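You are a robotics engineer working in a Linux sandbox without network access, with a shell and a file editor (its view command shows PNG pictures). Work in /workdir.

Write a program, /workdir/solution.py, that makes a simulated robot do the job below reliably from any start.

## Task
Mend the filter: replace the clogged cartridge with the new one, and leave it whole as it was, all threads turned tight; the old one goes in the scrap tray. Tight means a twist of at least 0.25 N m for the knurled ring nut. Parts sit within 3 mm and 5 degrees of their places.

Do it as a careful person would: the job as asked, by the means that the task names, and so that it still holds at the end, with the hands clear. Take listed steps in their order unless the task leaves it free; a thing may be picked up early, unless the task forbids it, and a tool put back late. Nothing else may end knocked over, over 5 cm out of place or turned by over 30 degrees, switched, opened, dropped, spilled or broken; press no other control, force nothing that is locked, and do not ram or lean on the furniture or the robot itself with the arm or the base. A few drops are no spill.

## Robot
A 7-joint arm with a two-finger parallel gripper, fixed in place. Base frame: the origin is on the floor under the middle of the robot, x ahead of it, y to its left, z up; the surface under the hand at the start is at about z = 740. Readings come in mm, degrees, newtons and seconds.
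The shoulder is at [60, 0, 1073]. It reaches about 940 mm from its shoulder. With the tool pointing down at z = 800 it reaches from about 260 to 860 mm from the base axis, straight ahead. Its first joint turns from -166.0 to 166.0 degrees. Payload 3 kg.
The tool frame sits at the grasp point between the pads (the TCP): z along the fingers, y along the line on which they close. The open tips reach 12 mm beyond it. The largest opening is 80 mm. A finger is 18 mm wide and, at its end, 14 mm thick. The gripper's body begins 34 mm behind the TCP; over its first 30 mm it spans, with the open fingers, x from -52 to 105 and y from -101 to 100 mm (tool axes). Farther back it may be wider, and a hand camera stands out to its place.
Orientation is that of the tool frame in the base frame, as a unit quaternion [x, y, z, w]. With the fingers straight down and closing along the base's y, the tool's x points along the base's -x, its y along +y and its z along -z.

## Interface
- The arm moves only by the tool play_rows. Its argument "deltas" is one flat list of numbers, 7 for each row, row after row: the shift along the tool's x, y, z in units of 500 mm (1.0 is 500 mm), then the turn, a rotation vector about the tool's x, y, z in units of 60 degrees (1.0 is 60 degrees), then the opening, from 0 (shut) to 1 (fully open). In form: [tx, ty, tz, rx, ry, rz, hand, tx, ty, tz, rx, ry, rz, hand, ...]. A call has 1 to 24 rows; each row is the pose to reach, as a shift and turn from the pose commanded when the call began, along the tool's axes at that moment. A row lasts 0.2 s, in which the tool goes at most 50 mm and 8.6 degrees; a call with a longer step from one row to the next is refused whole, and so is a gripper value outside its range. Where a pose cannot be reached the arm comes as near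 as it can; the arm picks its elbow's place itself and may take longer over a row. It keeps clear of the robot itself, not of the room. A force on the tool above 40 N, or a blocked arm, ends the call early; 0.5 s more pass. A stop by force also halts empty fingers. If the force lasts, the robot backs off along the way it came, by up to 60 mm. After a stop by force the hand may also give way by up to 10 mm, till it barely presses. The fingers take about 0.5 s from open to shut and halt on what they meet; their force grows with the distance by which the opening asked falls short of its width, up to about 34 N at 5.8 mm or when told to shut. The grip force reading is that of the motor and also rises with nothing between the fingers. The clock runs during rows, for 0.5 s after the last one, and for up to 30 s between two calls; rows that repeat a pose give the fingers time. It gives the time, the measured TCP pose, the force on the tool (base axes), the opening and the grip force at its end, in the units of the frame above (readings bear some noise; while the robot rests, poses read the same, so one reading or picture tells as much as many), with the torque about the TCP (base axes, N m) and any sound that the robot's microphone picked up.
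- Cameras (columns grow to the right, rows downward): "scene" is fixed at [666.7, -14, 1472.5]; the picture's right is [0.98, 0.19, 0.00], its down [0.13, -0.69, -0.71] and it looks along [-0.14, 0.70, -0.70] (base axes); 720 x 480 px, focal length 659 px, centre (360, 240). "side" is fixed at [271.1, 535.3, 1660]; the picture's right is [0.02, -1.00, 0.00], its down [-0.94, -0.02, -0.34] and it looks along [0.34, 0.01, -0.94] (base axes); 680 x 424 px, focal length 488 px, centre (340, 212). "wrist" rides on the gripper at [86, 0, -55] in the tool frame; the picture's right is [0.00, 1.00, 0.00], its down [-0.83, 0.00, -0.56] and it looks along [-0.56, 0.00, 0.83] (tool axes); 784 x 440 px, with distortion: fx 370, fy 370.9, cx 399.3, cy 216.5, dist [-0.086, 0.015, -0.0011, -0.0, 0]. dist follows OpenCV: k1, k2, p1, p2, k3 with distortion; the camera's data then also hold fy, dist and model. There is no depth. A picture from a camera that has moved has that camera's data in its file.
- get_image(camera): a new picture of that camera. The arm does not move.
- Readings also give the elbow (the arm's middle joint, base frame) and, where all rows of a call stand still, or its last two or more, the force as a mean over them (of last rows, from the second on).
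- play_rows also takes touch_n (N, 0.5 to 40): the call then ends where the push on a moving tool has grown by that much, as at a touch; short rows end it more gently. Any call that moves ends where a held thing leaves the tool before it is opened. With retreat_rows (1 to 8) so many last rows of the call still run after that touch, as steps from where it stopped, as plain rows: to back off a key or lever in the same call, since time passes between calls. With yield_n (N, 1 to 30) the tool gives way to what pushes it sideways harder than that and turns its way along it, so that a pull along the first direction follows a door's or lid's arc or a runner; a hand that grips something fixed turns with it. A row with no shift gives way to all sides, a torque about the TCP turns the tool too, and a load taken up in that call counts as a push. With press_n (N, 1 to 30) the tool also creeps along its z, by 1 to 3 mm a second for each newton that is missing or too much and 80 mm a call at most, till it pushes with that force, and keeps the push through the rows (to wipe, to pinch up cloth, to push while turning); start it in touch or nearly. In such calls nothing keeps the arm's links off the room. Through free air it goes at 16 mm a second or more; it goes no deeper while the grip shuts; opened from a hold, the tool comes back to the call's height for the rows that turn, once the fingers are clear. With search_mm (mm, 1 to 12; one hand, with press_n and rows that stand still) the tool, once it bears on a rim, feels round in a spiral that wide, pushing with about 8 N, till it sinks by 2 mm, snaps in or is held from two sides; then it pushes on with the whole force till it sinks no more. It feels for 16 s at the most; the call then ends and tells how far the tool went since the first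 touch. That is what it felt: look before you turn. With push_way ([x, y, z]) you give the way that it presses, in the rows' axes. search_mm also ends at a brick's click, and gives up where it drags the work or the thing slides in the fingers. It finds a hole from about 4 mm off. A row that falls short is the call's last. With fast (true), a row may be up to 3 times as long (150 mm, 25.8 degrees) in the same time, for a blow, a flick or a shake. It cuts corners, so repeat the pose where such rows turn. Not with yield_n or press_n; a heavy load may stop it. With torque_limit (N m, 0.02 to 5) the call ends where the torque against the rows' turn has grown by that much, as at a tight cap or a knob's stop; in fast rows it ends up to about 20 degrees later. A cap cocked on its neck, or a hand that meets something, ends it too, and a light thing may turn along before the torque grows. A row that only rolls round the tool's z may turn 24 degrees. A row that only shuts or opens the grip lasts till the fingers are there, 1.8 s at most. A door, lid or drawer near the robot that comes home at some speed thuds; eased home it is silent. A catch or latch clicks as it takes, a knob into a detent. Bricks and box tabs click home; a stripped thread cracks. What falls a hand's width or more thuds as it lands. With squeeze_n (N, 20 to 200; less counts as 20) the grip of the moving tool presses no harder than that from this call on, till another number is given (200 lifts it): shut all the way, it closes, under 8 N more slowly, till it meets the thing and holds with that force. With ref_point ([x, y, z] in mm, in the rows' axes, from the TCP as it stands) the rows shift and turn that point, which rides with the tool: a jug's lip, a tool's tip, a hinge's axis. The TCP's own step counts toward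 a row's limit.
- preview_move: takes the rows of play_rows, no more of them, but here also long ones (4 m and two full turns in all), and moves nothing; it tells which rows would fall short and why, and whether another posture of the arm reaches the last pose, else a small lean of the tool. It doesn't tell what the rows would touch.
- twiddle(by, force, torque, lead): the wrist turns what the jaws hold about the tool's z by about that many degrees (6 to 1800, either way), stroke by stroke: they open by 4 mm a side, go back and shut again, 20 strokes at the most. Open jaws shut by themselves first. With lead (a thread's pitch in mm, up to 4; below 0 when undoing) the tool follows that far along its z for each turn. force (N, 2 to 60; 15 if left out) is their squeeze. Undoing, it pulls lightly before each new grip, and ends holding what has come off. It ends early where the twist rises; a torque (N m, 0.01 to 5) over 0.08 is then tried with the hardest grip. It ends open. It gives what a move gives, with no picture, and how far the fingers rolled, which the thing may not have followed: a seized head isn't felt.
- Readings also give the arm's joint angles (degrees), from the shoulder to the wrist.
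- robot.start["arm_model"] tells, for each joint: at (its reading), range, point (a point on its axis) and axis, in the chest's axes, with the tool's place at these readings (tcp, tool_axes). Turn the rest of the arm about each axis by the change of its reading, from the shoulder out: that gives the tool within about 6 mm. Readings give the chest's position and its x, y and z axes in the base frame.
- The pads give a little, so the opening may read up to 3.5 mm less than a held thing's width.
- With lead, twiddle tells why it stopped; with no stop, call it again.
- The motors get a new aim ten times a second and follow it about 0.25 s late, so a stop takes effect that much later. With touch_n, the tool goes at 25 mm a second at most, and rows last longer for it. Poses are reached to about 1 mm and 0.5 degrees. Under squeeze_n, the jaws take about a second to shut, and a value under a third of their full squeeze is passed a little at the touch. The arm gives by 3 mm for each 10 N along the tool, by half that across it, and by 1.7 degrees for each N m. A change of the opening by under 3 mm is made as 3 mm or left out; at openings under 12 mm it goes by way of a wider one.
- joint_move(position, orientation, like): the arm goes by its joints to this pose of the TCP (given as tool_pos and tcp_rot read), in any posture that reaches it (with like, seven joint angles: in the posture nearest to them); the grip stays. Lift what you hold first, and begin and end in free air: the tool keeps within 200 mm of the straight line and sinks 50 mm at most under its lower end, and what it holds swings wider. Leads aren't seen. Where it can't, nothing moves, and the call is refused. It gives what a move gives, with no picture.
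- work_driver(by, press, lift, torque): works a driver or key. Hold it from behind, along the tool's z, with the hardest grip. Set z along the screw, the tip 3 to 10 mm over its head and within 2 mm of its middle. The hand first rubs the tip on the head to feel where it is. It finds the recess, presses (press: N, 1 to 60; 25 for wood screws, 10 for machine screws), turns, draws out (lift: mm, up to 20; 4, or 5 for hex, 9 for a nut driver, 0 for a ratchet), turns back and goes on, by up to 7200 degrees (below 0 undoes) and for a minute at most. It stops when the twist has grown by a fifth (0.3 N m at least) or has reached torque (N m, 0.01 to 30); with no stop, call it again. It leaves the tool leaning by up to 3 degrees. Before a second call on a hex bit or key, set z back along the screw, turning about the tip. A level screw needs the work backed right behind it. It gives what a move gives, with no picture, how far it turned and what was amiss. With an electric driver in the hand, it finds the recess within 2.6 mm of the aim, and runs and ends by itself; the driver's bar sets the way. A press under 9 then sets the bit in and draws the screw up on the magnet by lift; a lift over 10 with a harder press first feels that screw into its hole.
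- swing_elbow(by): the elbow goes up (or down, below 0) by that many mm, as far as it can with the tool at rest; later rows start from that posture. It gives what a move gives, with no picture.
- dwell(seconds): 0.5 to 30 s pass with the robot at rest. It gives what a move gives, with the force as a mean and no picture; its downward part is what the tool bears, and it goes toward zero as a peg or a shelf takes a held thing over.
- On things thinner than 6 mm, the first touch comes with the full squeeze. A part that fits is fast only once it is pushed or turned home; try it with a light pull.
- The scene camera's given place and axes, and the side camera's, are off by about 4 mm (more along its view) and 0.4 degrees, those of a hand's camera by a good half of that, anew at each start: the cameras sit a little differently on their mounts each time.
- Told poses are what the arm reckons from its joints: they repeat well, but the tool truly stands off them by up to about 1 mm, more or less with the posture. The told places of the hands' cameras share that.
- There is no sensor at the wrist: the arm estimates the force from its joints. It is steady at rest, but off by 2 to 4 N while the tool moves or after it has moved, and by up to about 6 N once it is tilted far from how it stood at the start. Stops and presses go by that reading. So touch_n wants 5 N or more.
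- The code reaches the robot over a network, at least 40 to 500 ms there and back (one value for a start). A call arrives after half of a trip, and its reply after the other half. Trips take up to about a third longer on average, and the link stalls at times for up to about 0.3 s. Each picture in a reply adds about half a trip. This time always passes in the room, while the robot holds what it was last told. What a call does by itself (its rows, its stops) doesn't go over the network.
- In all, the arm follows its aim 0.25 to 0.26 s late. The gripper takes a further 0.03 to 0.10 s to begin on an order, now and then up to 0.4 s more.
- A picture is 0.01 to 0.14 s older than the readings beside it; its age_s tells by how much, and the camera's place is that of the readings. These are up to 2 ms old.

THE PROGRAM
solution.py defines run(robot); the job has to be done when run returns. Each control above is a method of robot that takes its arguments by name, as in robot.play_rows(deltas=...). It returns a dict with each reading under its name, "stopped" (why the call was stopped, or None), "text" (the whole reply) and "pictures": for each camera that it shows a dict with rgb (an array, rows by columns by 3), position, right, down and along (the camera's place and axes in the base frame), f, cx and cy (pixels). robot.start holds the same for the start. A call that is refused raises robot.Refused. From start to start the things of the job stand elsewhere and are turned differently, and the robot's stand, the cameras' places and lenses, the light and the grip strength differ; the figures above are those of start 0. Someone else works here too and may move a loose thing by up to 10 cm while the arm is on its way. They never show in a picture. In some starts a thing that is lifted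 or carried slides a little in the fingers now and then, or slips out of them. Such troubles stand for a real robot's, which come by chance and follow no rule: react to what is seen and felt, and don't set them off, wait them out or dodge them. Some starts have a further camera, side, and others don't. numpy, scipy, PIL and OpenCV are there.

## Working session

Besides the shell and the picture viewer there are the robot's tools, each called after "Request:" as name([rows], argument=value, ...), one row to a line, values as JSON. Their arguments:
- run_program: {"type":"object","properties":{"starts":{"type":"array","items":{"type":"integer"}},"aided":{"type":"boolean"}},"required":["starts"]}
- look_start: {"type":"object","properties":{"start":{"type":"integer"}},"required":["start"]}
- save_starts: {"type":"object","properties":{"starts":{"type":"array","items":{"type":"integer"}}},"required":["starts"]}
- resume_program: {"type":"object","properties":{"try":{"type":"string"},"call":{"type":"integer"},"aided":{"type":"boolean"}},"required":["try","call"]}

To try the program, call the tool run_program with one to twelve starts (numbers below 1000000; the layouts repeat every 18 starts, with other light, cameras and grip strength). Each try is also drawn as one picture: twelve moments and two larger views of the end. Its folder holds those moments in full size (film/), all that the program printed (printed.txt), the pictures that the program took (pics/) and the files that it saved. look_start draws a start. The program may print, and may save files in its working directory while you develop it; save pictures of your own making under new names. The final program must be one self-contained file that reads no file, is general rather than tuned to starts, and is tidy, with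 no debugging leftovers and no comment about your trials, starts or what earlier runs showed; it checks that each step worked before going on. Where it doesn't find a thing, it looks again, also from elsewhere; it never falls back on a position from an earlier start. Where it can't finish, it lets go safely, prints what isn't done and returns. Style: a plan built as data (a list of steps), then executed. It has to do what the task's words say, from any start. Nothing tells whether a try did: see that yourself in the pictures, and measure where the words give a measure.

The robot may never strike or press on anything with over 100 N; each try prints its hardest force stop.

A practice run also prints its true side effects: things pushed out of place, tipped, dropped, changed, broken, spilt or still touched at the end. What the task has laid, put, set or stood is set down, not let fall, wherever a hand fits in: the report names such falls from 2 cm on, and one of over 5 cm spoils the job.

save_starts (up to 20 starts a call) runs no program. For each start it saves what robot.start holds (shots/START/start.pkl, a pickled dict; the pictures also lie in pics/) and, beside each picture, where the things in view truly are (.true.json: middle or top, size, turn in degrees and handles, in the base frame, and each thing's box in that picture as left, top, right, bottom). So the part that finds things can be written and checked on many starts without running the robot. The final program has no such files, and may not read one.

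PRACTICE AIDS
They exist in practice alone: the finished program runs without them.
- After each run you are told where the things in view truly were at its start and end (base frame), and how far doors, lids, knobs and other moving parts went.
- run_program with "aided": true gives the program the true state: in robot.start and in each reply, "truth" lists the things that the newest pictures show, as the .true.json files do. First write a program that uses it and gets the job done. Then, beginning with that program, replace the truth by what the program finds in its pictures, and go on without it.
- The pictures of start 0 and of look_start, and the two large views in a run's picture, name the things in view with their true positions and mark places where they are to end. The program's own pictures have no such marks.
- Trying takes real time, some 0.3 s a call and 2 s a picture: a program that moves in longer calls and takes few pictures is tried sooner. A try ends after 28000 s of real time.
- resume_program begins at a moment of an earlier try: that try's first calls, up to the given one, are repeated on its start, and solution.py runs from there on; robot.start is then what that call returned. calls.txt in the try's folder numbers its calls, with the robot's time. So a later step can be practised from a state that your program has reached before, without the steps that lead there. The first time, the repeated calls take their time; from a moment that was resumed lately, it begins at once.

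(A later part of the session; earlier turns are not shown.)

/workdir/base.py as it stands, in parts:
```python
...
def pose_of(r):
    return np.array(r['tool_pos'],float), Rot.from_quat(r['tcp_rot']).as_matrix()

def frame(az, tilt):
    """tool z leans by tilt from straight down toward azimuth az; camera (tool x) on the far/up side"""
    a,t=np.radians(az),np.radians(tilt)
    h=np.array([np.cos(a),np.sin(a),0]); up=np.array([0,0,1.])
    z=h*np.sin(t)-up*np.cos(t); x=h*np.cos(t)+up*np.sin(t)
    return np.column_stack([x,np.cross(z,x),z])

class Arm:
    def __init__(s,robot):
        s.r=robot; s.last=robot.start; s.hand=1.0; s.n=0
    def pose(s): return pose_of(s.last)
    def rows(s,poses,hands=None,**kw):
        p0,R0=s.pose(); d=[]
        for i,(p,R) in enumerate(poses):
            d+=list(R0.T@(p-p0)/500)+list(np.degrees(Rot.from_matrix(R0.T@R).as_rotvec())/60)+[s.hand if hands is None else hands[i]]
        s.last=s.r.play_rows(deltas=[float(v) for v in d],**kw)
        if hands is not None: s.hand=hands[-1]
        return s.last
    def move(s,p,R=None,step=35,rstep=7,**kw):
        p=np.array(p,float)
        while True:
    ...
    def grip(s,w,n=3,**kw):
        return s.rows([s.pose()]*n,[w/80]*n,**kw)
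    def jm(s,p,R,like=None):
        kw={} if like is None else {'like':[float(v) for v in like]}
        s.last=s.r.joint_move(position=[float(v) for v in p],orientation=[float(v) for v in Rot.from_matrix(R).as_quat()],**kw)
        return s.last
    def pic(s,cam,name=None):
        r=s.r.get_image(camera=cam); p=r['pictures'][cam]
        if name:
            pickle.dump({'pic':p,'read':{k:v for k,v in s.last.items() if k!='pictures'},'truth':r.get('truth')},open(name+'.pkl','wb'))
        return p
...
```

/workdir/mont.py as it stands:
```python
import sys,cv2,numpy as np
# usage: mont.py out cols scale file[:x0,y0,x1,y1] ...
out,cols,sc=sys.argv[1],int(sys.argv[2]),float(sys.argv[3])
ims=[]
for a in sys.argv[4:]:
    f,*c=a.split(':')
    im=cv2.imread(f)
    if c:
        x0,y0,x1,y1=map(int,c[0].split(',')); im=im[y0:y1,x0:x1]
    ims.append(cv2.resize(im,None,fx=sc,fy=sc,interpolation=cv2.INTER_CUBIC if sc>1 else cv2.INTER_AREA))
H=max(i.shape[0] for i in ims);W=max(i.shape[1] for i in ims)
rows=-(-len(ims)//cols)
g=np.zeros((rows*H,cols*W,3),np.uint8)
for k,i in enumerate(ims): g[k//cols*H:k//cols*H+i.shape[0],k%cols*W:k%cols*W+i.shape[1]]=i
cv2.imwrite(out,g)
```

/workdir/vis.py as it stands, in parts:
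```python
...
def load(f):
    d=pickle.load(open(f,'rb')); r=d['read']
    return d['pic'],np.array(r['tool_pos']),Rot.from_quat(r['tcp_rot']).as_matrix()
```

View /workdir/v/m.png

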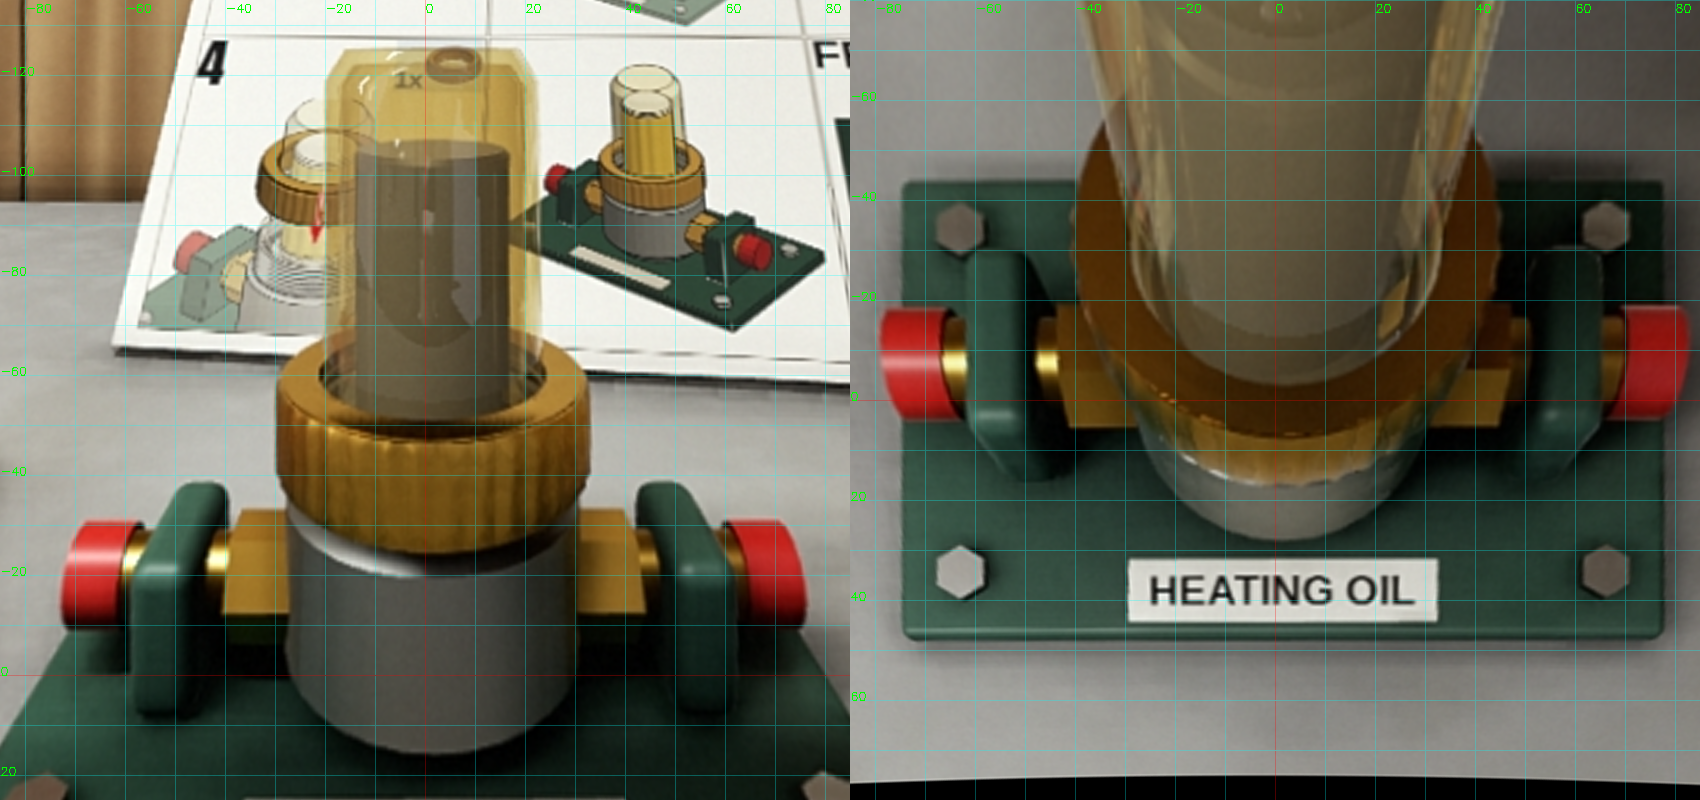

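View /workdir/v/m2.png

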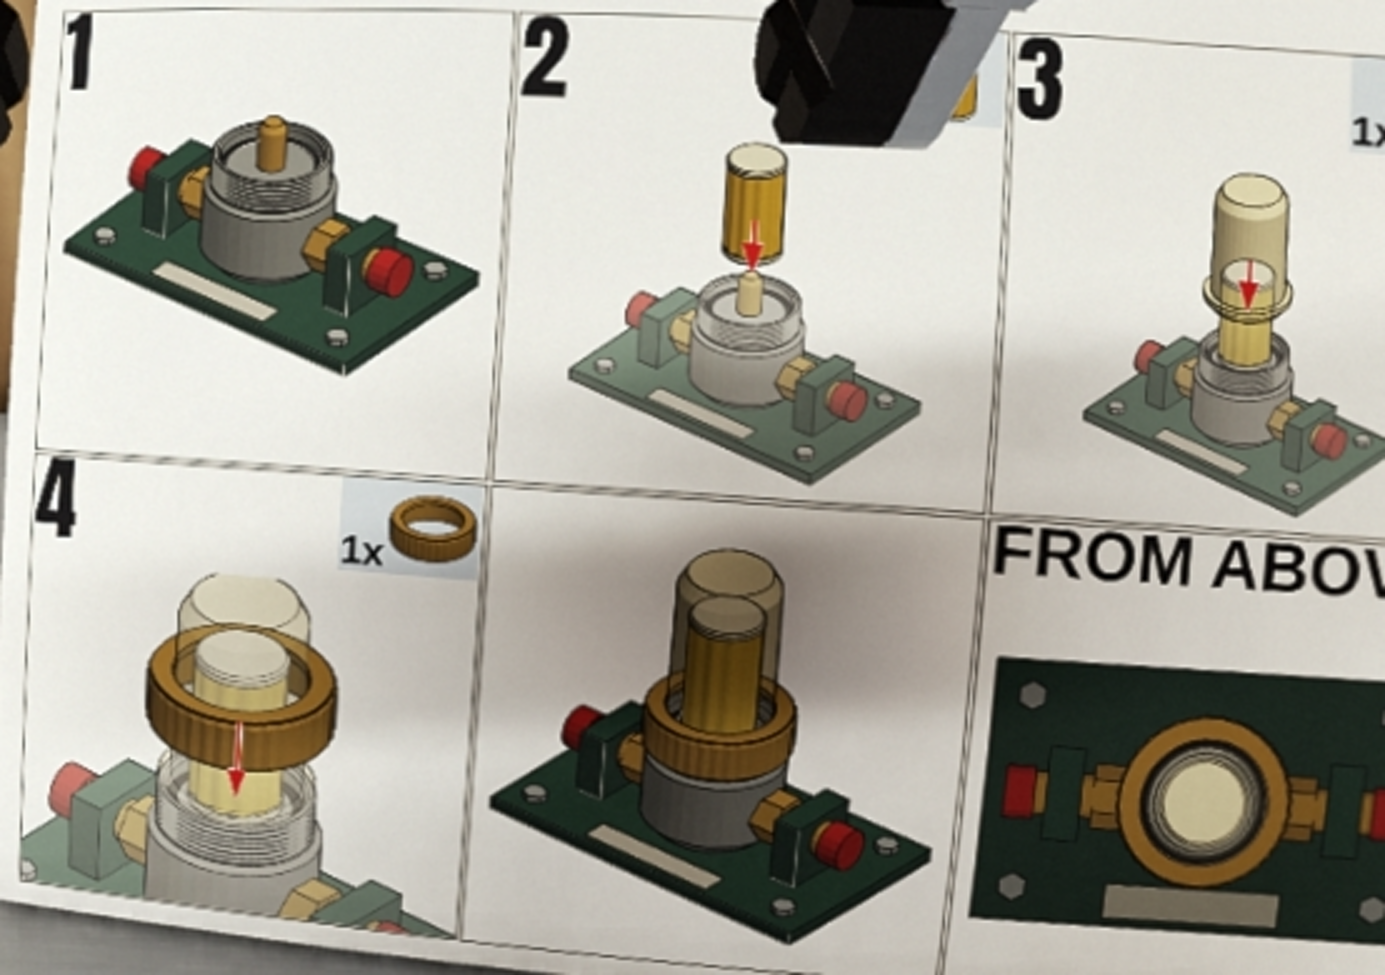

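```bash
cd /workdir; cat > kin.py <<'E'
import numpy as np, pickle
from scipy.spatial.transform import Rotation as Rot
from base import frame
def rodr(a,t):
    K=np.array([[0,-a[2],a[1]],[a[2],0,-a[0]],[-a[1],a[0],0]]); return np.eye(3)+np.sin(t)*K+(1-np.cos(t))*K@K
class Kin:
    def __init__(s,start):
        m=start['arm_model']; ch=np.array(start['chest position'])
        s.at=np.array(m['at']); s.rng=np.array(m['range']); s.pt=np.array(m['point'])+ch
        s.ax=np.array(m['axis']); s.ax/=np.linalg.norm(s.ax,axis=1)[:,None]
        s.tcp=np.array(m['tcp'])+ch; s.R=Rot.from_matrix(np.array(m['tool_axes']).T).as_matrix()
    def fk(s,q):
        R=np.eye(3); t=np.zeros(3); P=[];Ax=[]
        for i in range(7):
            P.append(R@s.pt[i]+t); Ax.append(R@s.ax[i])
            Q=rodr(s.ax[i],np.radians(q[i]-s.at[i]))
            t=t+R@(s.pt[i]-Q@s.pt[i]); R=R@Q
        return R@s.tcp+t,R@s.R,np.array(P),np.array(Ax)
    def ik(s,p,R,q,it=60,center=0.0):
        q=np.array(q,float); mid=s.rng.mean(1); half=(s.rng[:,1]-s.rng[:,0])/2
        for k in range(it):
            p0,R0,P,A=s.fk(q)
            e=np.r_[(p-p0)/300,Rot.from_matrix(R@R0.T).as_rotvec()]
            if np.abs(e).max()<1e-4 and (center==0 or k>it//2): break
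            J=np.vstack([np.cross(A,p0-P).T/300,A.T])
            Ji=J.T@np.linalg.inv(J@J.T+1e-4*np.eye(6))
            dq=Ji@e
            if center and k<it-10:
                u=(q-mid)/half; g=-u**7
                dq+=(np.eye(7)-Ji@J)@g*center
            dq*=min(1,0.3/np.abs(dq).max())
            q=np.clip(q+np.degrees(dq),s.rng[:,0],s.rng[:,1])
        return q,np.abs(e).max()
    def margin(s,q): return np.minimum(q-s.rng[:,0],s.rng[:,1]-q).min()
E
cat > k1.py <<'E'
from kin import *
import sys
K=Kin(pickle.load(open('shots/4/start.pkl','rb')))
print(K.fk([-60.9, 28.4, 61.6, 151.7, 33.3, -32.6, -47.1])[:2])
rng=np.random.default_rng(0)
for c in [(640,0),(791,0)]:
  for tilt in [55]:
    print(c,tilt)
    for az in range(0,181,15):
        R=frame(az,tilt); p=np.array([c[0],c[1],796.])-6*np.array([np.cos(np.radians(az)),np.sin(np.radians(az)),0])
        sols=[]
        for t in range(30):
            q,e=K.ik(p,R,rng.uniform(K.rng[:,0],K.rng[:,1])*0.8,it=80,center=1.0)
            if e<1e-3:
                P=K.fk(q)[2]
                if not any(np.abs(q-s[0]).max()<25 for s in sols): sols.append((q,P))
        sols.sort(key=lambda s:-K.margin(s[0]))
        for q,P in sols[:4]:
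            print('  az',az,np.round(q).astype(int),'m%.0f'%K.margin(q),'wrist',np.round(P[4]).astype(int),'elb',np.round(P[3]).astype(int))
E
python3 k1.py
```

```text
(array([570.07031441, -50.39602749, 890.89346692]), array([[-7.68599407e-01, -1.81221002e-04,  6.39730349e-01],
       [ 4.70107574e-04,  9.99999530e-01,  8.48084384e-04],
       [-6.39730202e-01,  9.52579237e-04, -7.68598960e-01]]))
(640, 0) 55
  az 15 [ 42  39 -41 130 152  44  37] m12 wrist [495  17 972] elb [ 278  126 1280]
  az 15 [  96  -87 -116  125 -159   27 -110] m5 wrist [ 476 -130  890] elb [ 166 -308 1054]
  az 15 [ -84   86   64  125 -160   27 -109] m4 wrist [ 476 -130  891] elb [ 168 -308 1057]
  az 30 [-31  34  26 125 131  28  10] m33 wrist [524 -50 986] elb [ 283  -92 1293]
  az 30 [ 15  32 -19 128 132  45  28] m32 wrist [506 -30 978] elb [ 291   33 1301]
  az 30 [-124  -55  122  133  142   67   50] m22 wrist [482 -13 961] elb [ 275  196 1221]
  az 30 [ -82   87   61  119 -142   11 -136] m12 wrist [ 487 -159  863] elb [ 175 -305 1052]
  az 45 [-49  42  43 123  99  21  20] m51 wrist [529 -70 983] elb [ 271 -158 1266]
  az 45 [-17  32   9 125 107  40  26] m49 wrist [521 -65 980] elb [ 291  -56 1298]
  az 45 [  8  33 -16 126 112  51  30] m48 wrist [516 -62 977] elb [ 298   10 1296]
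  az 45 [-127  -60  118  130  131   82   47] m33 wrist [495 -54 964] elb [ 295  190 1198]
  az 60 [  6  36 -18 121  96  59  32] m53 wrist [534 -92 976] elb [ 309    1 1284]
  az 60 [-29  36  19 121  83  42  32] m53 wrist [533 -92 976] elb [ 290  -97 1284]
  az 60 [ 30  45 -44 122 106  74  34] m52 wrist [530 -91 974] elb [ 318   81 1256]
  az 60 [-62  53  54 124  52  19  45] m46 wrist [516 -90 966] elb [ 250 -217 1226]
  az 75 [-18  37   6 115  71  56  34] m59 wrist [ 557 -116  974] elb [ 307  -73 1274]
  az 75 [-43  43  32 116  54  43  41] m56 wrist [ 548 -118  969] elb [ 284 -149 1258]
  az 75 [ 20  45 -37 114  90  78  31] m54 wrist [ 562 -116  976] elb [ 331   45 1250]
  az 75 [ 112  -61 -124  120   14   29   66] m38 wrist [ 522 -129  944] elb [ 236 -252 1184]
  az 90 [-38  45  27 108  41  56  43] m54 wrist [ 580 -138  968] elb [ 300 -142 1243]
  az 90 [ 17  49 -36 104  79  87  28] m50 wrist [ 598 -131  978] elb [ 345   35 1228]
  az 90 [ 113  -67 -123  110   -1   46   69] m32 wrist [ 558 -157  941] elb [ 245 -255 1158]
  az 90 [-141  -75  112  105  107  115   29] m23 wrist [ 597 -132  977] elb [ 351  139 1123]
  az 105 [-25  47  14  97  38  73  38] m52 wrist [ 623 -145  972] elb [ 328 -106 1228]
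  az 105 [-47  56  39  99  17  65  50] m43 wrist [ 612 -156  961] elb [ 300 -182 1199]
  az 105 [ 17  56 -39  94  72  97  24] m43 wrist [ 639 -134  981] elb [ 360   38 1197]
  az 105 [-145  -79  111   93   99  120   22] m19 wrist [ 641 -133  981] elb [ 364  116 1106]
  az 120 [-11  52  -2  85  39  88  29] m47 wrist [ 668 -136  977] elb [ 354  -60 1201]
  az 120 [-39  58  33  87  12  80  44] m41 wrist [ 656 -152  966] elb [ 327 -155 1180]
  az 120 [ 16  62 -40  82  64 105  19] m37 wrist [ 679 -125  983] elb [ 371   33 1168]
  az 120 [ 123  -76 -120   86  -17   81   62] m23 wrist [ 649 -170  949] elb [ 294 -225 1108]
  az 135 [-7 58 -5 73 32 99 24] m41 wrist [ 706 -116  981] elb [ 369  -45 1169]
  az 135 [ 14  67 -39  70  56 111  13] m32 wrist [ 715 -104  985] elb [ 379   27 1140]
  az 135 [-40  69  45  74  -7  93  46] m30 wrist [ 695 -144  965] elb [ 339 -161 1130]
  az 135 [ 131  -80 -119   73  -24   96   55] m19 wrist [ 693 -154  956] elb [ 324 -191 1088]
  az 150 [ -3  65  -8  60  25 108  16] m34 wrist [738 -85 984] elb [ 380  -27 1135]
  az 150 [-19  66  20  61   4 105  27] m33 wrist [ 733 -100  979] elb [ 371  -80 1131]
  az 150 [ 12  70 -35  59  45 116   8] m29 wrist [743 -73 986] elb [ 383   19 1115]
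  az 150 [ 140  -84 -117   60  -32  110   45] m15 wrist [ 730 -124  965] elb [ 352 -147 1070]
  az 165 [ -9  70  10  50   2 114  14] m29 wrist [757 -54 985] elb [ 383  -37 1105]
  az 165 [  4  71 -17  49  23 116   5] m28 wrist [759 -39 987] elb [ 385    1 1101]
  az 165 [ 150  -87 -116   48  -42  122   33] m12 wrist [756 -81 975] elb [ 372  -95 1056]
  az 165 [-159  -88  112   45   65  131   -8] m5 wrist [764 -21 986] elb [ 383   44 1055]
  az 180 [ -6  73  13  45 -10 118   5] m26 wrist [765  -7 987] elb [ 386  -16 1088]
  az 180 [  7  73 -16  45  12 118  -5] m26 wrist [765   8 986] elb [ 386   18 1088]
  az 180 [-157  -88  114   41   54  129  -19] m7 wrist [768  29 983] elb [ 381   53 1049]
  az 180 [ 157  -88 -114   41  -54  129   19] m7 wrist [768 -29 983] elb [ 381  -53 1049]
(791, 0) 55
  az 0 [ 124  -78 -120   98 -152   31  -88] m12 wrist [617 -88 917] elb [ 297 -223 1101]
  az 0 [-128  -72  124   97  153   28   81] m11 wrist [624  87 926] elb [ 307  207 1125]
  az 0 [ -51   70   54   97 -153   27  -78] m11 wrist [626 -86 930] elb [ 310 -201 1133]
  az 0 [ 46  65 -49  96 154  24  70] m10 wrist [633  83 940] elb [ 320  180 1156]
  az 15 [ 12  48 -13  95 141  24  38] m23 wrist [646  17 972] elb [ 346   41 1225]
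  az 15 [-132  -68  125  101  146   44   71] m18 wrist [616  39 938] elb [ 318  187 1147]
  az 15 [ -57   83   60   91 -146   14 -109] m16 wrist [ 627 -130  891] elb [ 293 -229 1071]
  az 15 [ 121  -85 -118   92 -144   15 -113] m14 wrist [ 623 -129  886] elb [ 287 -234 1060]
  az 30 [ -6  47   5  96 115  26  39] m49 wrist [645 -20 971] elb [ 347  -24 1227]
  az 30 [-30  55  35  93 107  11  28] m44 wrist [657 -29 978] elb [ 342 -105 1200]
  az 30 [-135  -69  124  102  139   60   66] m25 wrist [617  -8 944] elb [ 330  169 1146]
  az 30 [ -49   77   45   86 -105   -9 -147] m22 wrist [ 626 -150  854] elb [ 316 -203 1089]
  az 45 [-15  49  12  94  90  33  46] m50 wrist [646 -54 964] elb [ 347  -57 1218]
  az 45 [-38  58  41  96  66  16  52] m41 wrist [640 -53 959] elb [ 332 -141 1186]
  az 45 [-140  -72  121   98  132   75   62] m24 wrist [629 -52 949] elb [ 345  148 1131]
  az 60 [-16  52  10  89  73  46  51] m47 wrist [660 -90 960] elb [ 352  -69 1203]
  az 60 [ 10  55 -24  88  96  64  50] m44 wrist [662 -90 961] elb [ 363   18 1193]
  az 60 [ 130  -70 -127   94   16   24   78] m29 wrist [ 634 -100  929] elb [ 312 -199 1132]
  az 60 [-145  -76  118   91  126   88   57] m19 wrist [653 -91 954] elb [ 361  120 1111]
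  az 75 [  3  59 -20  77  81  73  49] m40 wrist [ 690 -120  962] elb [ 372  -14 1167]
  az 75 [-29  60  26  80  43  52  59] m39 wrist [ 680 -125  952] elb [ 349 -121 1165]
  az 75 [ 131  -76 -125   82    2   44   79] m23 wrist [ 665 -138  928] elb [ 318 -198 1104]
  az 90 [-22  67  16  63  40  72  57] m32 wrist [ 718 -148  954] elb [ 367  -99 1125]
  az 90 [ -4  67 -15  61  68  84  50] m32 wrist [ 724 -143  961] elb [ 380  -43 1123]
  az 90 [ 136  -82 -123   65   -6   65   75] m17 wrist [ 706 -163  933] elb [ 338 -172 1070]
  az 90 [-162  -85  115   61  115  107   50] m2 wrist [ 723 -143  961] elb [ 385   28 1065]
```

```bash
cd /workdir; cat > dev.py <<'E'
import sys; sys.path.insert(0,'/workdir')
from base import *
from kin import Kin
def tr(r):
    return {t['name']:t for t in r.get('truth') or []}
def short(A,tag,names=('knurled ring nut','filter dome')):
    r=A.last; T=tr(r)
    extra=[l for l in r['text'].split('\n') if l.split(':')[0] not in ('time','tool_pos','tcp_rot','wrist_force','ft_torque','width','grip_force','joint angles','elbow','chest position','chest axes',"joints allow a turn about the tool's z of")]
    print(tag,'t%.1f'%r['time'],r['tool_pos'],'F',r['wrist_force'],'T',r['ft_torque'],'w',r['width'],'g',r['grip_force'],'q',[round(v) for v in r['joint angles']],[(T[n]['centre'],T[n]['yaw'],T[n]['tilt']) for n in names if n in T],r['stopped'] or '',extra or '')
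def nutpose(c,z,az,tilt=55,back=6):
    a=np.radians(az)
    return np.array([c[0]-back*np.cos(a),c[1]-back*np.sin(a),z]),frame(az,tilt)
def orbit(A,c,z,a0,a1,step=8,**kw):
    n=int(np.ceil(abs(a1-a0)/step))
    return A.rows([nutpose(c,z,a) for a in np.linspace(a0,a1,n+1)[1:]],**kw)
E
cat > solution.py <<'E'
import sys; sys.path.insert(0,'/workdir')
from dev import *
def run(robot):
    A=Arm(robot); K=Kin(robot.start); T=tr(robot.start)
    c=np.array(T['filter dome']['centre'],float)
    rad=np.degrees(np.arctan2(c[1],c[0]-60))
    a0,a1=rad-90,rad-30
    p,R=nutpose(c,900,a0,back=60)
    q,e=K.ik(p,R,[rad,40,0,110,-60,70,-30]); print(q,e)
    A.jm(p,R,q); short(A,'pre')
    A.move(*nutpose(c,820,a0,back=40)); short(A,'pre2'); A.pic('wrist','w0')
    A.move(*nutpose(c,796,a0),touch_n=8); short(A,'at'); A.pic('wrist','w1'); A.pic('scene','s1')
    A.grip(0); short(A,'grip')
    a=a0
    for k in range(6):
        orbit(A,c,796,a,a+10,step=5); a+=10; short(A,'turn%d'%k)
    A.pic('scene','s2')
    for k in range(4):
        A.grip(72); orbit(A,c,796,a1,a0); short(A,'back')
        A.grip(0); short(A,'grip')
        orbit(A,c,796,a0,a1); short(A,'turn')
    A.pic('scene','s3'); A.last=robot.dwell(seconds=0.5); short(A,'end')
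E
```

```text
(no output)
```

Request:
run_program(starts=[4], aided=true)

```text
start 4: the program ran to its end; ended at 50 s after 32 calls; force stops 0; side effects: oilf ring is still touched; picture: runs/004_start4/film.png
truly, at the start (base frame, mm): new cartridge middle [654.0, -174.0, 767.0], turned -79.0 degrees; filter dome middle [640.0, -50.0, 827.0], turned -90.0 degrees; knurled ring nut middle [640.0, -50.0, 793.0], turned -90.0 degrees; clogged cartridge middle [640.0, -50.0, 817.0], turned -90.0 degrees; oilf scrap top [655.0, 141.0, 744.0], turned -74.0 degrees; scrap tray middle [655.0, 141.0, 754.0], turned -74.0 degrees
truly, at the end (base frame, mm): new cartridge middle [654.0, -174.0, 767.0], turned -79.0 degrees; filter dome middle [640.0, -50.0, 827.0], turned -90.0 degrees; knurled ring nut middle [640.0, -50.0, 795.0], turned -146.0 degrees; clogged cartridge middle [640.0, -50.0, 817.0], turned -90.0 degrees; oilf scrap top [655.0, 141.0, 744.0], turned -74.0 degrees; scrap tray middle [655.0, 141.0, 754.0], turned -74.0 degrees; leaflet middle [876.0, -147.0, 873.0], turned -98.0 degrees
rip t21.4 [640.5, -45.0, 792.1] F [-6.0, 0.5, 2.9] T [0.02, 0.2, 0.09] w 59.5 g 32.2 q [5, 43, 4, 105, -61, 70, -34] [([640.0, -50.0, 794.0], -31.0, 0), ([640.0, -50.0, 827.0], -90.0, 0)]  ['mean force: [-5.86, 0.61, 2.83]']
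turn t23.8 [635.4, -47.3, 792.8] F [-1.6, -3.1, -10.0] T [-0.02, 0.33, 0.11] w 59.5 g 31.8 q [3, 31, -3, 126, -131, 36, -20] [([640.0, -50.0, 794.0], 30.0, 0), ([640.0, -50.0, 827.0], -90.0, 0)]  
back t28.2 [642.2, -42.9, 799.0] F [-0.3, -0.8, 1.4] T [0.13, 0.0, 0.18] w 71.5 g 0.1 q [7, 42, 2, 105, -60, 69, -34] [([640.0, -50.0, 794.0], 30.0, 0), ([640.0, -50.0, 827.0], -90.0, 0)]  
grip t29.9 [640.6, -42.9, 798.9] F [-4.8, -0.7, 2.8] T [0.08, 0.0, 0.1] w 59.1 g 32.1 q [7, 42, 2, 105, -60, 69, -34] [([640.0, -50.0, 794.0], 30.0, 0), ([640.0, -50.0, 827.0], -90.0, 0)]  ['mean force: [-3.24, -0.69, 2.38]']
turn t32.2 [633.6, -46.3, 799.3] F [-8.2, -1.0, 7.8] T [-0.07, 0.19, 0.09] w 59.1 g 31.7 q [5, 30, -6, 127, -130, 36, -19] [([640.0, -50.0, 794.0], 90.0, 0), ([640.0, -50.0, 827.0], -90.0, 0)]  
back t36.5 [643.5, -44.2, 793.5] F [-0.3, 0.4, 0.6] T [-0.02, 0.17, 0.14] w 72.2 g 0.0 q [9, 43, 1, 105, -59, 68, -35] [([640.0, -50.0, 794.0], 90.0, 0), ([640.0, -50.0, 827.0], -90.0, 0)]  
grip t38.0 [640.4, -44.9, 793.0] F [-9.2, 0.1, 4.3] T [-0.08, 0.41, 0.0] w 59.1 g 31.9 q [8, 42, 1, 105, -59, 68, -35] [([640.0, -50.0, 795.0], 92.0, 0), ([640.0, -50.0, 827.0], -90.0, 0)]  ['mean force: [-8.2, 0.25, 3.78]']
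turn t40.3 [635.6, -47.4, 793.4] F [-5.5, -3.8, -4.4] T [-0.07, 0.29, 0.12] w 59.0 g 31.9 q [7, 31, -8, 126, -131, 36, -18] [([640.0, -50.0, 795.0], 153.0, 0), ([640.0, -50.0, 827.0], -90.0, 0)]  
back t44.6 [643.3, -42.6, 799.0] F [1.0, 1.1, 2.0] T [0.01, 0.06, -0.1] w 72.0 g 0.1 q [10, 42, -1, 105, -58, 67, -35] [([640.0, -50.0, 795.0], 153.0, 0), ([640.0, -50.0, 827.0], -90.0, 0)]  
grip t46.1 [640.7, -43.0, 798.7] F [-7.9, 1.6, 4.7] T [0.01, 0.17, -0.02] w 59.4 g 31.9 q [10, 42, -1, 106, -58, 68, -35] [([640.0, -50.0, 795.0], 154.0, 0), ([640.0, -50.0, 827.0], -90.0, 0)]  ['mean force: [-6.59, 1.27, 4.22]']
turn t48.5 [633.9, -46.4, 798.8] F [-12.2, -3.1, 10.1] T [0.09, 0.22, 0.11] w 59.5 g 32.5 q [9, 31, -10, 126, -131, 35, -17] [([640.0, -50.0, 795.0], -146.0, 0), ([640.0, -50.0, 827.0], -90.0, 0)]  
end t50.0 [633.9, -46.5, 798.8] F [-12.1, -3.3, 9.8] T [0.04, 0.27, 0.08] w 59.5 g 32.3 q [9, 31, -10, 126, -131, 35, -17] [([640.0, -50.0, 795.0], -146.0, 0), ([640.0, -50.0, 827.0], -90.0, 0)]  ['mean force: [-12.22, -3.3, 9.78]']
```

```bash
cd /workdir; head -n 16 runs/004_start4/printed.txt | cut -c1-260; ls runs/004_start4/pics | grep png | tr '\n' ' '; P=runs/004_start4/pics; python3 mont.py v/m.png 2 1 $(ls $P/*.png | tail -n 5 | head -n 4)
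```

```text
[  6.80106035  32.21512311   9.62814857 104.92577614 -56.21946025
  79.89976056 -39.1671799 ] 3.524277029593274e-05
pre t2.4 [645.0, 9.8, 900.4] F [-0.1, -0.4, 2.7] T [0.19, 0.02, 0.14] w 80.0 g 0.1 q [6, 32, 10, 105, -56, 80, -39] [([640.0, -50.0, 793.0], -90.0, 0), ([640.0, -50.0, 827.0], -90.0, 0)]  
pre2 t3.7 [643.7, -10.4, 819.0] F [0.2, -0.2, 1.0] T [0.14, 0.1, 0.03] w 80.0 g 0.1 q [6, 41, 8, 104, -60, 74, -34] [([640.0, -50.0, 793.0], -90.0, 0), ([640.0, -50.0, 827.0], -90.0, 0)]  
at t6.3 [640.8, -43.6, 796.5] F [0.1, 1.4, 2.1] T [0.07, 0.15, 0.14] w 80.0 g 0.0 q [4, 42, 6, 105, -62, 71, -33] [([640.0, -50.0, 793.0], -90.0, 0), ([640.0, -50.0, 827.0], -90.0, 0)]  
grip t8.4 [640.6, -43.8, 796.5] F [0.8, 1.4, 2.2] T [-0.01, 0.38, 0.11] w 59.4 g 32.4 q [4, 42, 6, 105, -62, 70, -33] [([640.0, -50.0, 793.0], -90.0, 0), ([640.0, -50.0, 827.0], -90.0, 0)]  ['mean force: [0.71, 1.36, 1.96]']
turn0 t9.5 [639.4, -43.9, 796.8] F [0.5, 0.5, 4.5] T [-0.03, 0.03, 0.03] w 59.4 g 31.9 q [4, 39, 5, 111, -70, 64, -33] [([640.0, -50.0, 794.0], -80.0, 0), ([640.0, -50.0, 827.0], -90.0, 0)]  
turn1 t10.6 [638.2, -44.0, 796.5] F [1.0, -0.7, 4.7] T [0.12, -0.03, 0.05] w 59.4 g 31.9 q [4, 36, 4, 116, -80, 58, -33] [([640.0, -50.0, 794.0], -70.0, 0), ([640.0, -50.0, 827.0], -90.0, 0)]  
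turn2 t11.7 [637.1, -44.3, 796.5] F [-0.4, 0.6, 8.5] T [0.16, 0.12, 0.02] w 59.4 g 31.7 q [4, 34, 2, 120, -90, 52, -31] [([640.0, -50.0, 794.0], -60.0, 0), ([640.0, -50.0, 827.0], -90.0, 0)]  
turn3 t12.8 [636.1, -44.9, 796.6] F [-1.7, 1.5, 9.3] T [0.03, 0.17, -0.03] w 59.4 g 31.7 q [4, 32, 0, 124, -102, 46, -29] [([640.0, -50.0, 794.0], -50.0, 0), ([640.0, -50.0, 827.0], -90.0, 0)]  
turn4 t13.9 [635.2, -45.9, 796.8] F [-1.6, 0.7, 10.2] T [0.09, 0.11, 0.01] w 59.4 g 31.9 q [3, 31, -1, 126, -116, 41, -26] [([640.0, -50.0, 794.0], -40.0, 0), ([640.0, -50.0, 827.0], -90.0, 0)]  
turn5 t15.0 [634.5, -46.7, 796.6] F [-4.6, 2.2, 12.1] T [-0.21, 0.08, -0.03] w 59.4 g 32.3 q [1, 30, -1, 127, -130, 37, -21] [([640.0, -50.0, 794.0], -30.0, 0), ([640.0, -50.0, 827.0], -90.0, 0)]  
back t19.9 [642.7, -44.7, 792.3] F [-0.9, 0.6, 0.7] T [-0.02, 0.06, 0.27] w 72.4 g 0.1 q [5, 43, 4, 104, -61, 70, -34] [([640.0, -50.0, 794.0], -31.0, 0), ([640.0, -50.0, 827.0], -90.0, 0)]  
grip t21.4 [640.5, -45.0, 792.1] F [-6.0, 0.5, 2.9] T [0.02, 0.2, 0.09] w 59.5 g 32.2 q [5, 43, 4, 105, -61, 70, -34] [([640.0, -50.0, 794.0], -31.0, 0), ([640.0, -50.0, 827.0], -90.0, 0)]  ['mean force: [-5.86, 0.61, 2.83]']
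turn t23.8 [635.4, -47.3, 792.8] F [-1.6, -3.1, -10.0] T [-0.02, 0.33, 0.11] w 59.5 g 31.8 q [3, 31, -3, 126, -131, 36, -20] [([640.0, -50.0, 794.0], 30.0, 0), ([640.0, -50.0, 827.0], -90.0, 0)]  
back t28.2 [642.2, -42.9, 799.0] F [-0.3, -0.8, 1.4] T [0.13, 0.0, 0.18] w 71.5 g 0.1 q [7, 42, 2, 105, -60, 69, -34] [([640.0, -50.0, 794.0], 30.0, 0), ([640.0, -50.0, 827.0], -90.0, 0)]  
000_scene.png 000_side.png 000_wrist.png 003_wrist.png 006_wrist.png 007_scene.png 016_scene.png 038_scene.png 
```

View /workdir/v/m.png

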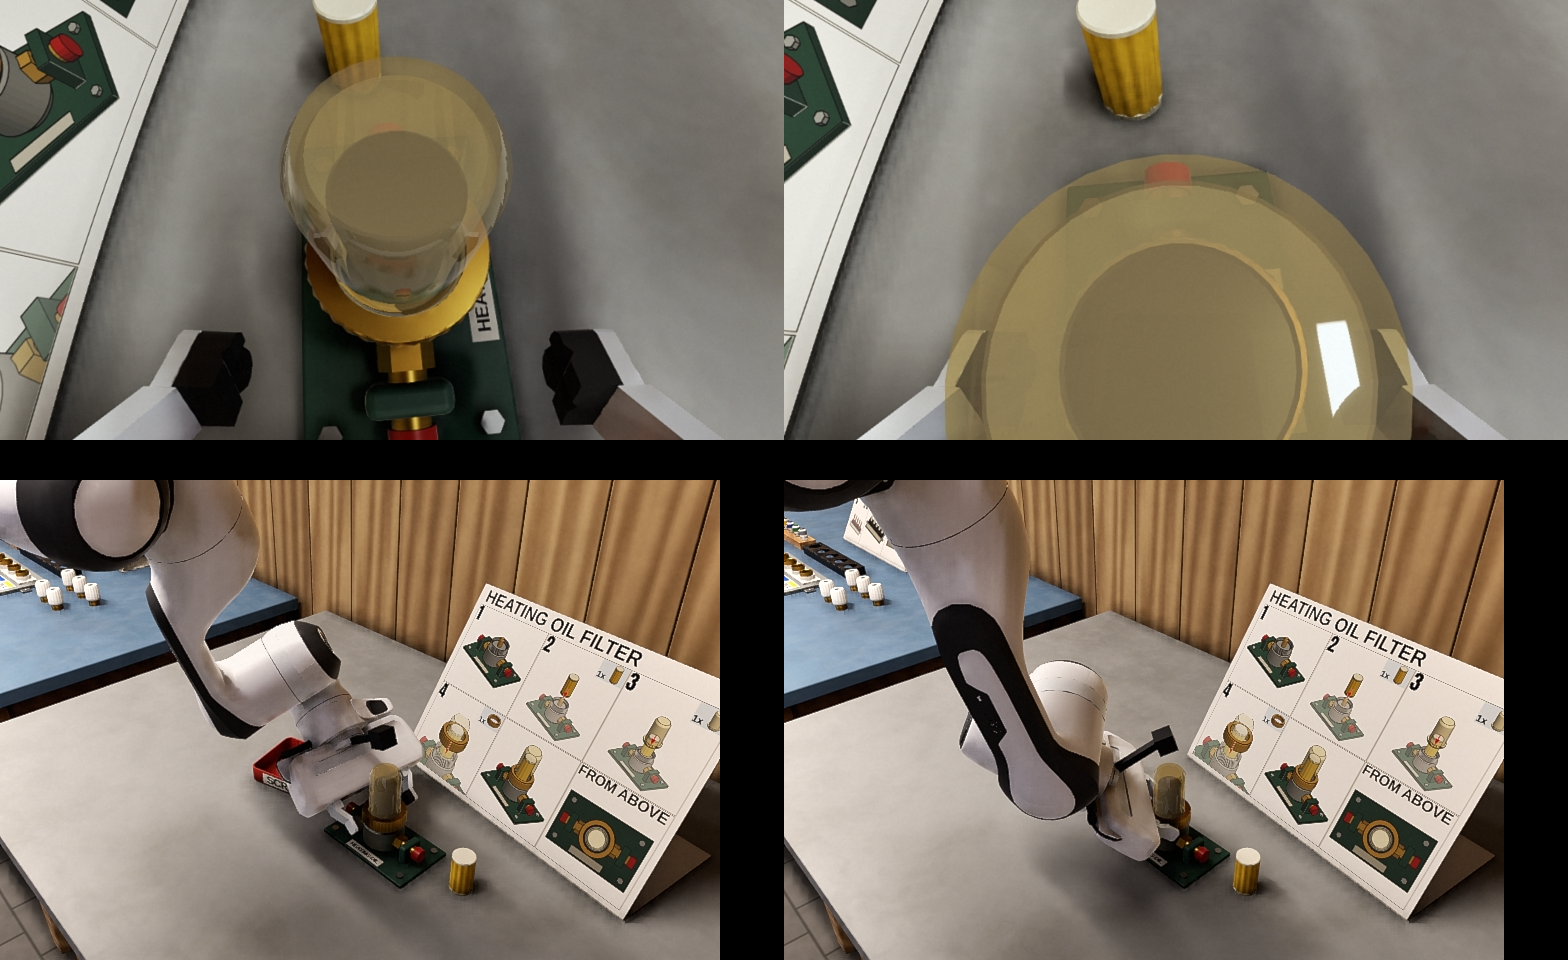

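```bash
cd /workdir; python3 - <<'E'
s=open('base.py').read()
s=s.replace("s.hand=1.0; s.n=0","s.hand=robot.start['width']/80; s.n=0; s.cmd=pose_of(robot.start)")
s=s.replace("def pose(s): return pose_of(s.last)","def pose(s): return s.cmd\n    def sync(s): s.cmd=pose_of(s.last)")
s=s.replace("        if hands is not None: s.hand=hands[-1]\n","        if hands is not None: s.hand=hands[-1]\n        s.cmd=poses[-1]\n        if s.last['stopped'] or 'press_n' in kw or 'yield_n' in kw or 'out of reach' in s.last['text']: s.sync()\n")
s=s.replace("**kw)\n        return s.last\n    def pic","**kw)\n        s.cmd=(np.array(p,float),R)\n        return s.last\n    def pic")
s=s.replace("s.hand=robot.start['width']/80","s.hand=min(1,robot.start['width']/80) if robot.start['grip_force']<5 else 0.")
open('base.py','w').write(s)
s=open('dev.py').read()
s=s.replace("r['tool_pos'],'F'","r['tool_pos'],'d',np.round(np.array(r['tool_pos'])-A.cmd[0],1).tolist(),'F'").replace("'q',[round(v) for v in r['joint angles']],","")
open('dev.py','w').write(s)
E
cat > solution.py <<'E'
import sys; sys.path.insert(0,'/workdir')
from dev import *
def run(robot):
    A=Arm(robot); K=Kin(robot.start); T=tr(robot.start)
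    c=np.array(T['filter dome']['centre'],float)
    rad=np.degrees(np.arctan2(c[1],c[0]-60))
    a0,a1=rad-95,rad-25
    p,R=nutpose(c,900,a0,back=60)
    q,e=K.ik(p,R,[rad,40,0,110,-60,70,-30])
    A.jm(p,R,q); short(A,'pre')
    A.move(*nutpose(c,820,a0,back=40))
    z=796
    A.move(*nutpose(c,z,a0),step=8); short(A,'at')
    N=('knurled ring nut',)
    for k in range(24):
        A.grip(0,1)
        z+=70/360*2
        orbit(A,c,z,a0,a1)
        F0=np.array(A.last['wrist_force']); p0=np.array(A.last['tool_pos'])
        A.rows([nutpose(c,z+4,a1)]*2); short(A,'pull%d'%k,N)
        dF=A.last['wrist_force']-F0; dz=A.last['tool_pos'][2]-p0[2]
        print('      dF',dF.round(1),'dz %.1f'%dz)
        A.rows([nutpose(c,z,a1)]*2)
        A.grip(72,1)
        if dz>2.5: break
        orbit(A,c,z,a1,a0)
    short(A,'open')
    A.move(*nutpose(c,830,a1,back=50)); short(A,'off'); A.pic('wrist','w1'); A.pic('scene','s1')
    A.move(*nutpose(c,920,a1,back=60))
    A.jm([c[0],c[1],910],frame(180,0),like=[rad,20,0,120,0,40,0]); short(A,'above'); A.pic('wrist','w2')
E
```

```text
(no output)
```

Request:
run_program(starts=[4], aided=true)

```text
start 4: the program ran to its end; ended at 263 s after 153 calls; force stops 0; side effects: none; picture: runs/005_start4/film.png
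truly, at the start (base frame, mm): new cartridge middle [654.0, -174.0, 767.0], turned -79.0 degrees; filter dome middle [640.0, -50.0, 827.0], turned -90.0 degrees; knurled ring nut middle [640.0, -50.0, 793.0], turned -90.0 degrees; clogged cartridge middle [640.0, -50.0, 817.0], turned -90.0 degrees; oilf scrap top [655.0, 141.0, 744.0], turned -74.0 degrees; scrap tray middle [655.0, 141.0, 754.0], turned -74.0 degrees
truly, at the end (base frame, mm): new cartridge middle [654.0, -174.0, 767.0], turned -79.0 degrees; filter dome middle [640.0, -50.0, 827.0], turned -90.0 degrees; knurled ring nut middle [640.0, -50.0, 803.0], turned 179.0 degrees; clogged cartridge middle [640.0, -50.0, 817.0], turned -90.0 degrees; oilf scrap top [655.0, 141.0, 744.0], turned -74.0 degrees; scrap tray middle [655.0, 141.0, 754.0], turned -74.0 degrees; leaflet middle [876.0, -147.0, 873.0], turned -98.0 degrees
 [0.26, 0.26, -0.09] w 59.5 g 32.0 [([640.0, -50.0, 799.0], 169.0, 0)]  
      dF [  0.1   1.2 -13.8] dz 0.1
pull14 t156.4 [634.8, -47.6, 802.7] d [-0.0, -0.6, -3.1] F [-1.0, 1.2, -13.1] T [0.08, 0.44, 0.05] w 59.5 g 32.5 [([640.0, -50.0, 799.0], -121.0, 0)]  
      dF [  0.1   1.8 -14.6] dz 0.1
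pull15 t166.8 [635.1, -47.8, 803.0] d [0.3, -0.8, -3.2] F [-0.6, 1.2, -14.6] T [0.14, 0.23, 0.23] w 59.5 g 32.0 [([640.0, -50.0, 800.0], -50.0, 0)]  
      dF [ -0.7   2.  -14.4] dz 0.1
pull16 t177.2 [635.2, -47.9, 804.1] d [0.4, -0.9, -2.5] F [-0.3, 1.1, -10.7] T [0.04, 0.3, 0.01] w 59.1 g 32.4 [([640.0, -50.0, 800.0], 20.0, 0)]  
      dF [ -0.7   2.1 -11. ] dz 0.0
pull17 t187.2 [634.4, -47.4, 803.8] d [-0.4, -0.4, -3.2] F [0.0, 3.0, -9.3] T [0.14, 0.31, 0.22] w 59.3 g 32.1 [([640.0, -50.0, 801.0], 90.0, 0)]  
      dF [  0.8   0.2 -10.9] dz 0.0
pull18 t197.1 [634.9, -47.4, 804.9] d [0.1, -0.4, -2.5] F [0.5, 1.5, -14.0] T [0.03, 0.47, 0.09] w 58.8 g 32.0 [([640.0, -50.0, 801.0], 160.0, 0)]  
      dF [ -0.6   1.4 -15.1] dz 0.1
pull19 t207.6 [635.8, -48.0, 805.3] d [1.0, -1.0, -2.5] F [4.5, -2.4, -9.5] T [0.24, 0.32, 0.03] w 58.8 g 32.4 [([640.0, -50.0, 801.0], -130.0, 0)]  
      dF [  2.3  -1.1 -11.1] dz 0.0
pull20 t217.7 [635.5, -47.6, 805.7] d [0.7, -0.6, -2.5] F [0.2, 1.3, -13.2] T [0.19, 0.44, -0.11] w 59.3 g 32.1 [([640.0, -50.0, 802.0], -60.0, 0)]  
      dF [ -2.2   0.2 -15.7] dz 0.0
pull21 t227.8 [635.1, -47.5, 806.0] d [0.3, -0.5, -2.6] F [-1.0, 1.8, -13.5] T [0.23, 0.34, 0.01] w 59.1 g 31.6 [([640.0, -50.0, 802.0], 10.0, 0)]  
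      dF [ -1.2  -0.1 -15.2] dz 0.0
pull22 t238.7 [635.0, -47.7, 806.6] d [0.2, -0.7, -2.3] F [0.7, 0.7, -12.2] T [0.23, 0.39, 0.2] w 59.4 g 31.9 [([640.0, -50.0, 802.0], 79.0, 0)]  
      dF [ -0.2   0.7 -13.3] dz 0.1
pull23 t249.0 [635.2, -47.8, 807.1] d [0.4, -0.8, -2.2] F [-0.8, 0.7, -12.6] T [0.07, 0.36, 0.22] w 59.5 g 32.3 [([640.0, -50.0, 803.0], 148.0, 0)]  
      dF [ -0.6   1.1 -14.2] dz 0.1
open t254.0 [641.5, -44.6, 807.2] d [0.5, -0.5, 1.9] F [-0.1, 0.2, 2.9] T [0.26, 0.05, 0.1] w 71.6 g 0.0 [([640.0, -50.0, 803.0], 148.0, 0), ([640.0, -50.0, 827.0], -90.0, 0)]  
off t256.7 [596.7, -25.5, 831.8] d [0.0, -0.4, 1.8] F [-0.2, -0.5, 0.4] T [0.05, 0.28, 0.2] w 71.6 g 0.1 [([640.0, -50.0, 803.0], 179.0, 0), ([640.0, -50.0, 827.0], -90.0, 0)]  
above t262.6 [639.6, -50.8, 909.7] d [-0.4, -0.8, -0.3] F [-1.3, 0.5, 0.7] T [0.04, 0.07, 0.11] w 71.6 g 0.0 [([640.0, -50.0, 803.0], 179.0, 0), ([640.0, -50.0, 827.0], -90.0, 0)]
```

```bash
cd /workdir; tail -n 12 runs/005_start4/calls.txt; head -n 9 runs/005_start4/printed.txt | cut -c1-200
cat > solution.py <<'E'
import sys; sys.path.insert(0,'/workdir')
from dev import *
def run(robot):
    A=Arm(robot); T=tr(robot.start); print(list(robot.start))
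    c=np.array([640,-50,0.])
    rad=np.degrees(np.arctan2(c[1],c[0]-60))
    a0,a1=rad-95,rad-25
    z=796+24*70/360*2
    A.cmd=nutpose(c,z,a0); A.hand=0.9
    N=('knurled ring nut',)
    for k in range(24,40):
        A.grip(0,1)
        z+=70/360*2
        orbit(A,c,z,a0,a1)
        F0=np.array(A.last['wrist_force']); p0=np.array(A.last['tool_pos'])
        A.rows([nutpose(c,z+4,a1)]*2); short(A,'pull%d'%k,N)
        dF=A.last['wrist_force']-F0; dz=A.last['tool_pos'][2]-p0[2]
        print('      dF',dF.round(1),'dz %.1f'%dz)
        A.rows([nutpose(c,z,a1)]*2)
        A.grip(72,1)
        if dz>2.0: break
        orbit(A,c,z,a1,a0)
    short(A,'open')
    A.move(*nutpose(c,830,a1,back=50)); short(A,'off'); A.pic('wrist','w1'); A.pic('scene','s1')
    A.move(*nutpose(c,920,a1,back=60))
    A.jm([c[0],c[1],910],frame(180,0),like=[rad,20,0,120,0,40,0]); short(A,'above'); A.pic('wrist','w2')
E
```

```text
142 245.4 s play_rows
143 247.9 s play_rows
144 249.0 s play_rows
145 250.1 s play_rows
146 251.4 s play_rows
147 254.0 s play_rows
148 256.7 s play_rows
149 256.9 s get_image
150 257.3 s get_image
151 258.8 s play_rows
152 262.6 s joint_move
153 262.8 s get_image
pre t2.5 [650.3, 9.9, 900.1] d [-0.0, 0.8, 0.1] F [-0.6, -0.8, 1.9] T [0.21, -0.03, 0.21] w 80.0 g 0.1 [([640.0, -50.0, 793.0], -90.0, 0), ([640.0, -50.0, 827.0], -90.0, 0)]  
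at t5.7 [640.7, -43.9, 795.8] d [-0.3, 0.2, -0.2] F [1.0, 1.4, 3.2] T [0.05, 0.13, 0.14] w 80.0 g 0.0 [([640.0, -50.0, 793.0], -90.0, 0), ([640.0, -50.0, 827.0], -90.0, 0)]  
pull0 t11.0 [634.1, -47.1, 796.4] d [-0.7, -0.1, -4.0] F [0.2, -1.8, -11.2] T [0.04, 0.18, 0.14] w 58.8 g 31.7 [([640.0, -50.0, 794.0], -20.0, 0)]  
      dF [  0.5   0.4 -12.4] dz 0.0
pull1 t21.5 [633.9, -47.1, 796.4] d [-0.9, -0.1, -4.4] F [-1.6, -1.8, -11.7] T [-0.21, 0.26, 0.04] w 58.8 g 31.4 [([640.0, -50.0, 794.0], 50.0, 0)]  
      dF [ -0.4  -1.  -11.7] dz 0.0
pull2 t32.6 [634.7, -47.4, 797.1] d [-0.1, -0.4, -4.1] F [0.9, -0.1, -12.7] T [-0.02, 0.35, 0.11] w 59.4 g 32.5 [([640.0, -50.0, 795.0], 120.0, 0)]  
      dF [  1.6   2.8 -13.7] dz 0.0
pull3 t43.3 [633.9, -47.3, 797.7] d [-0.9, -0.3, -3.9] F [-1.3, -1.6, -11.1] T [0.28, 0.27, 0.01] w 59.3 g 31.7 [([640.0, -50.0, 795.0], -170.0, 0)]  
```

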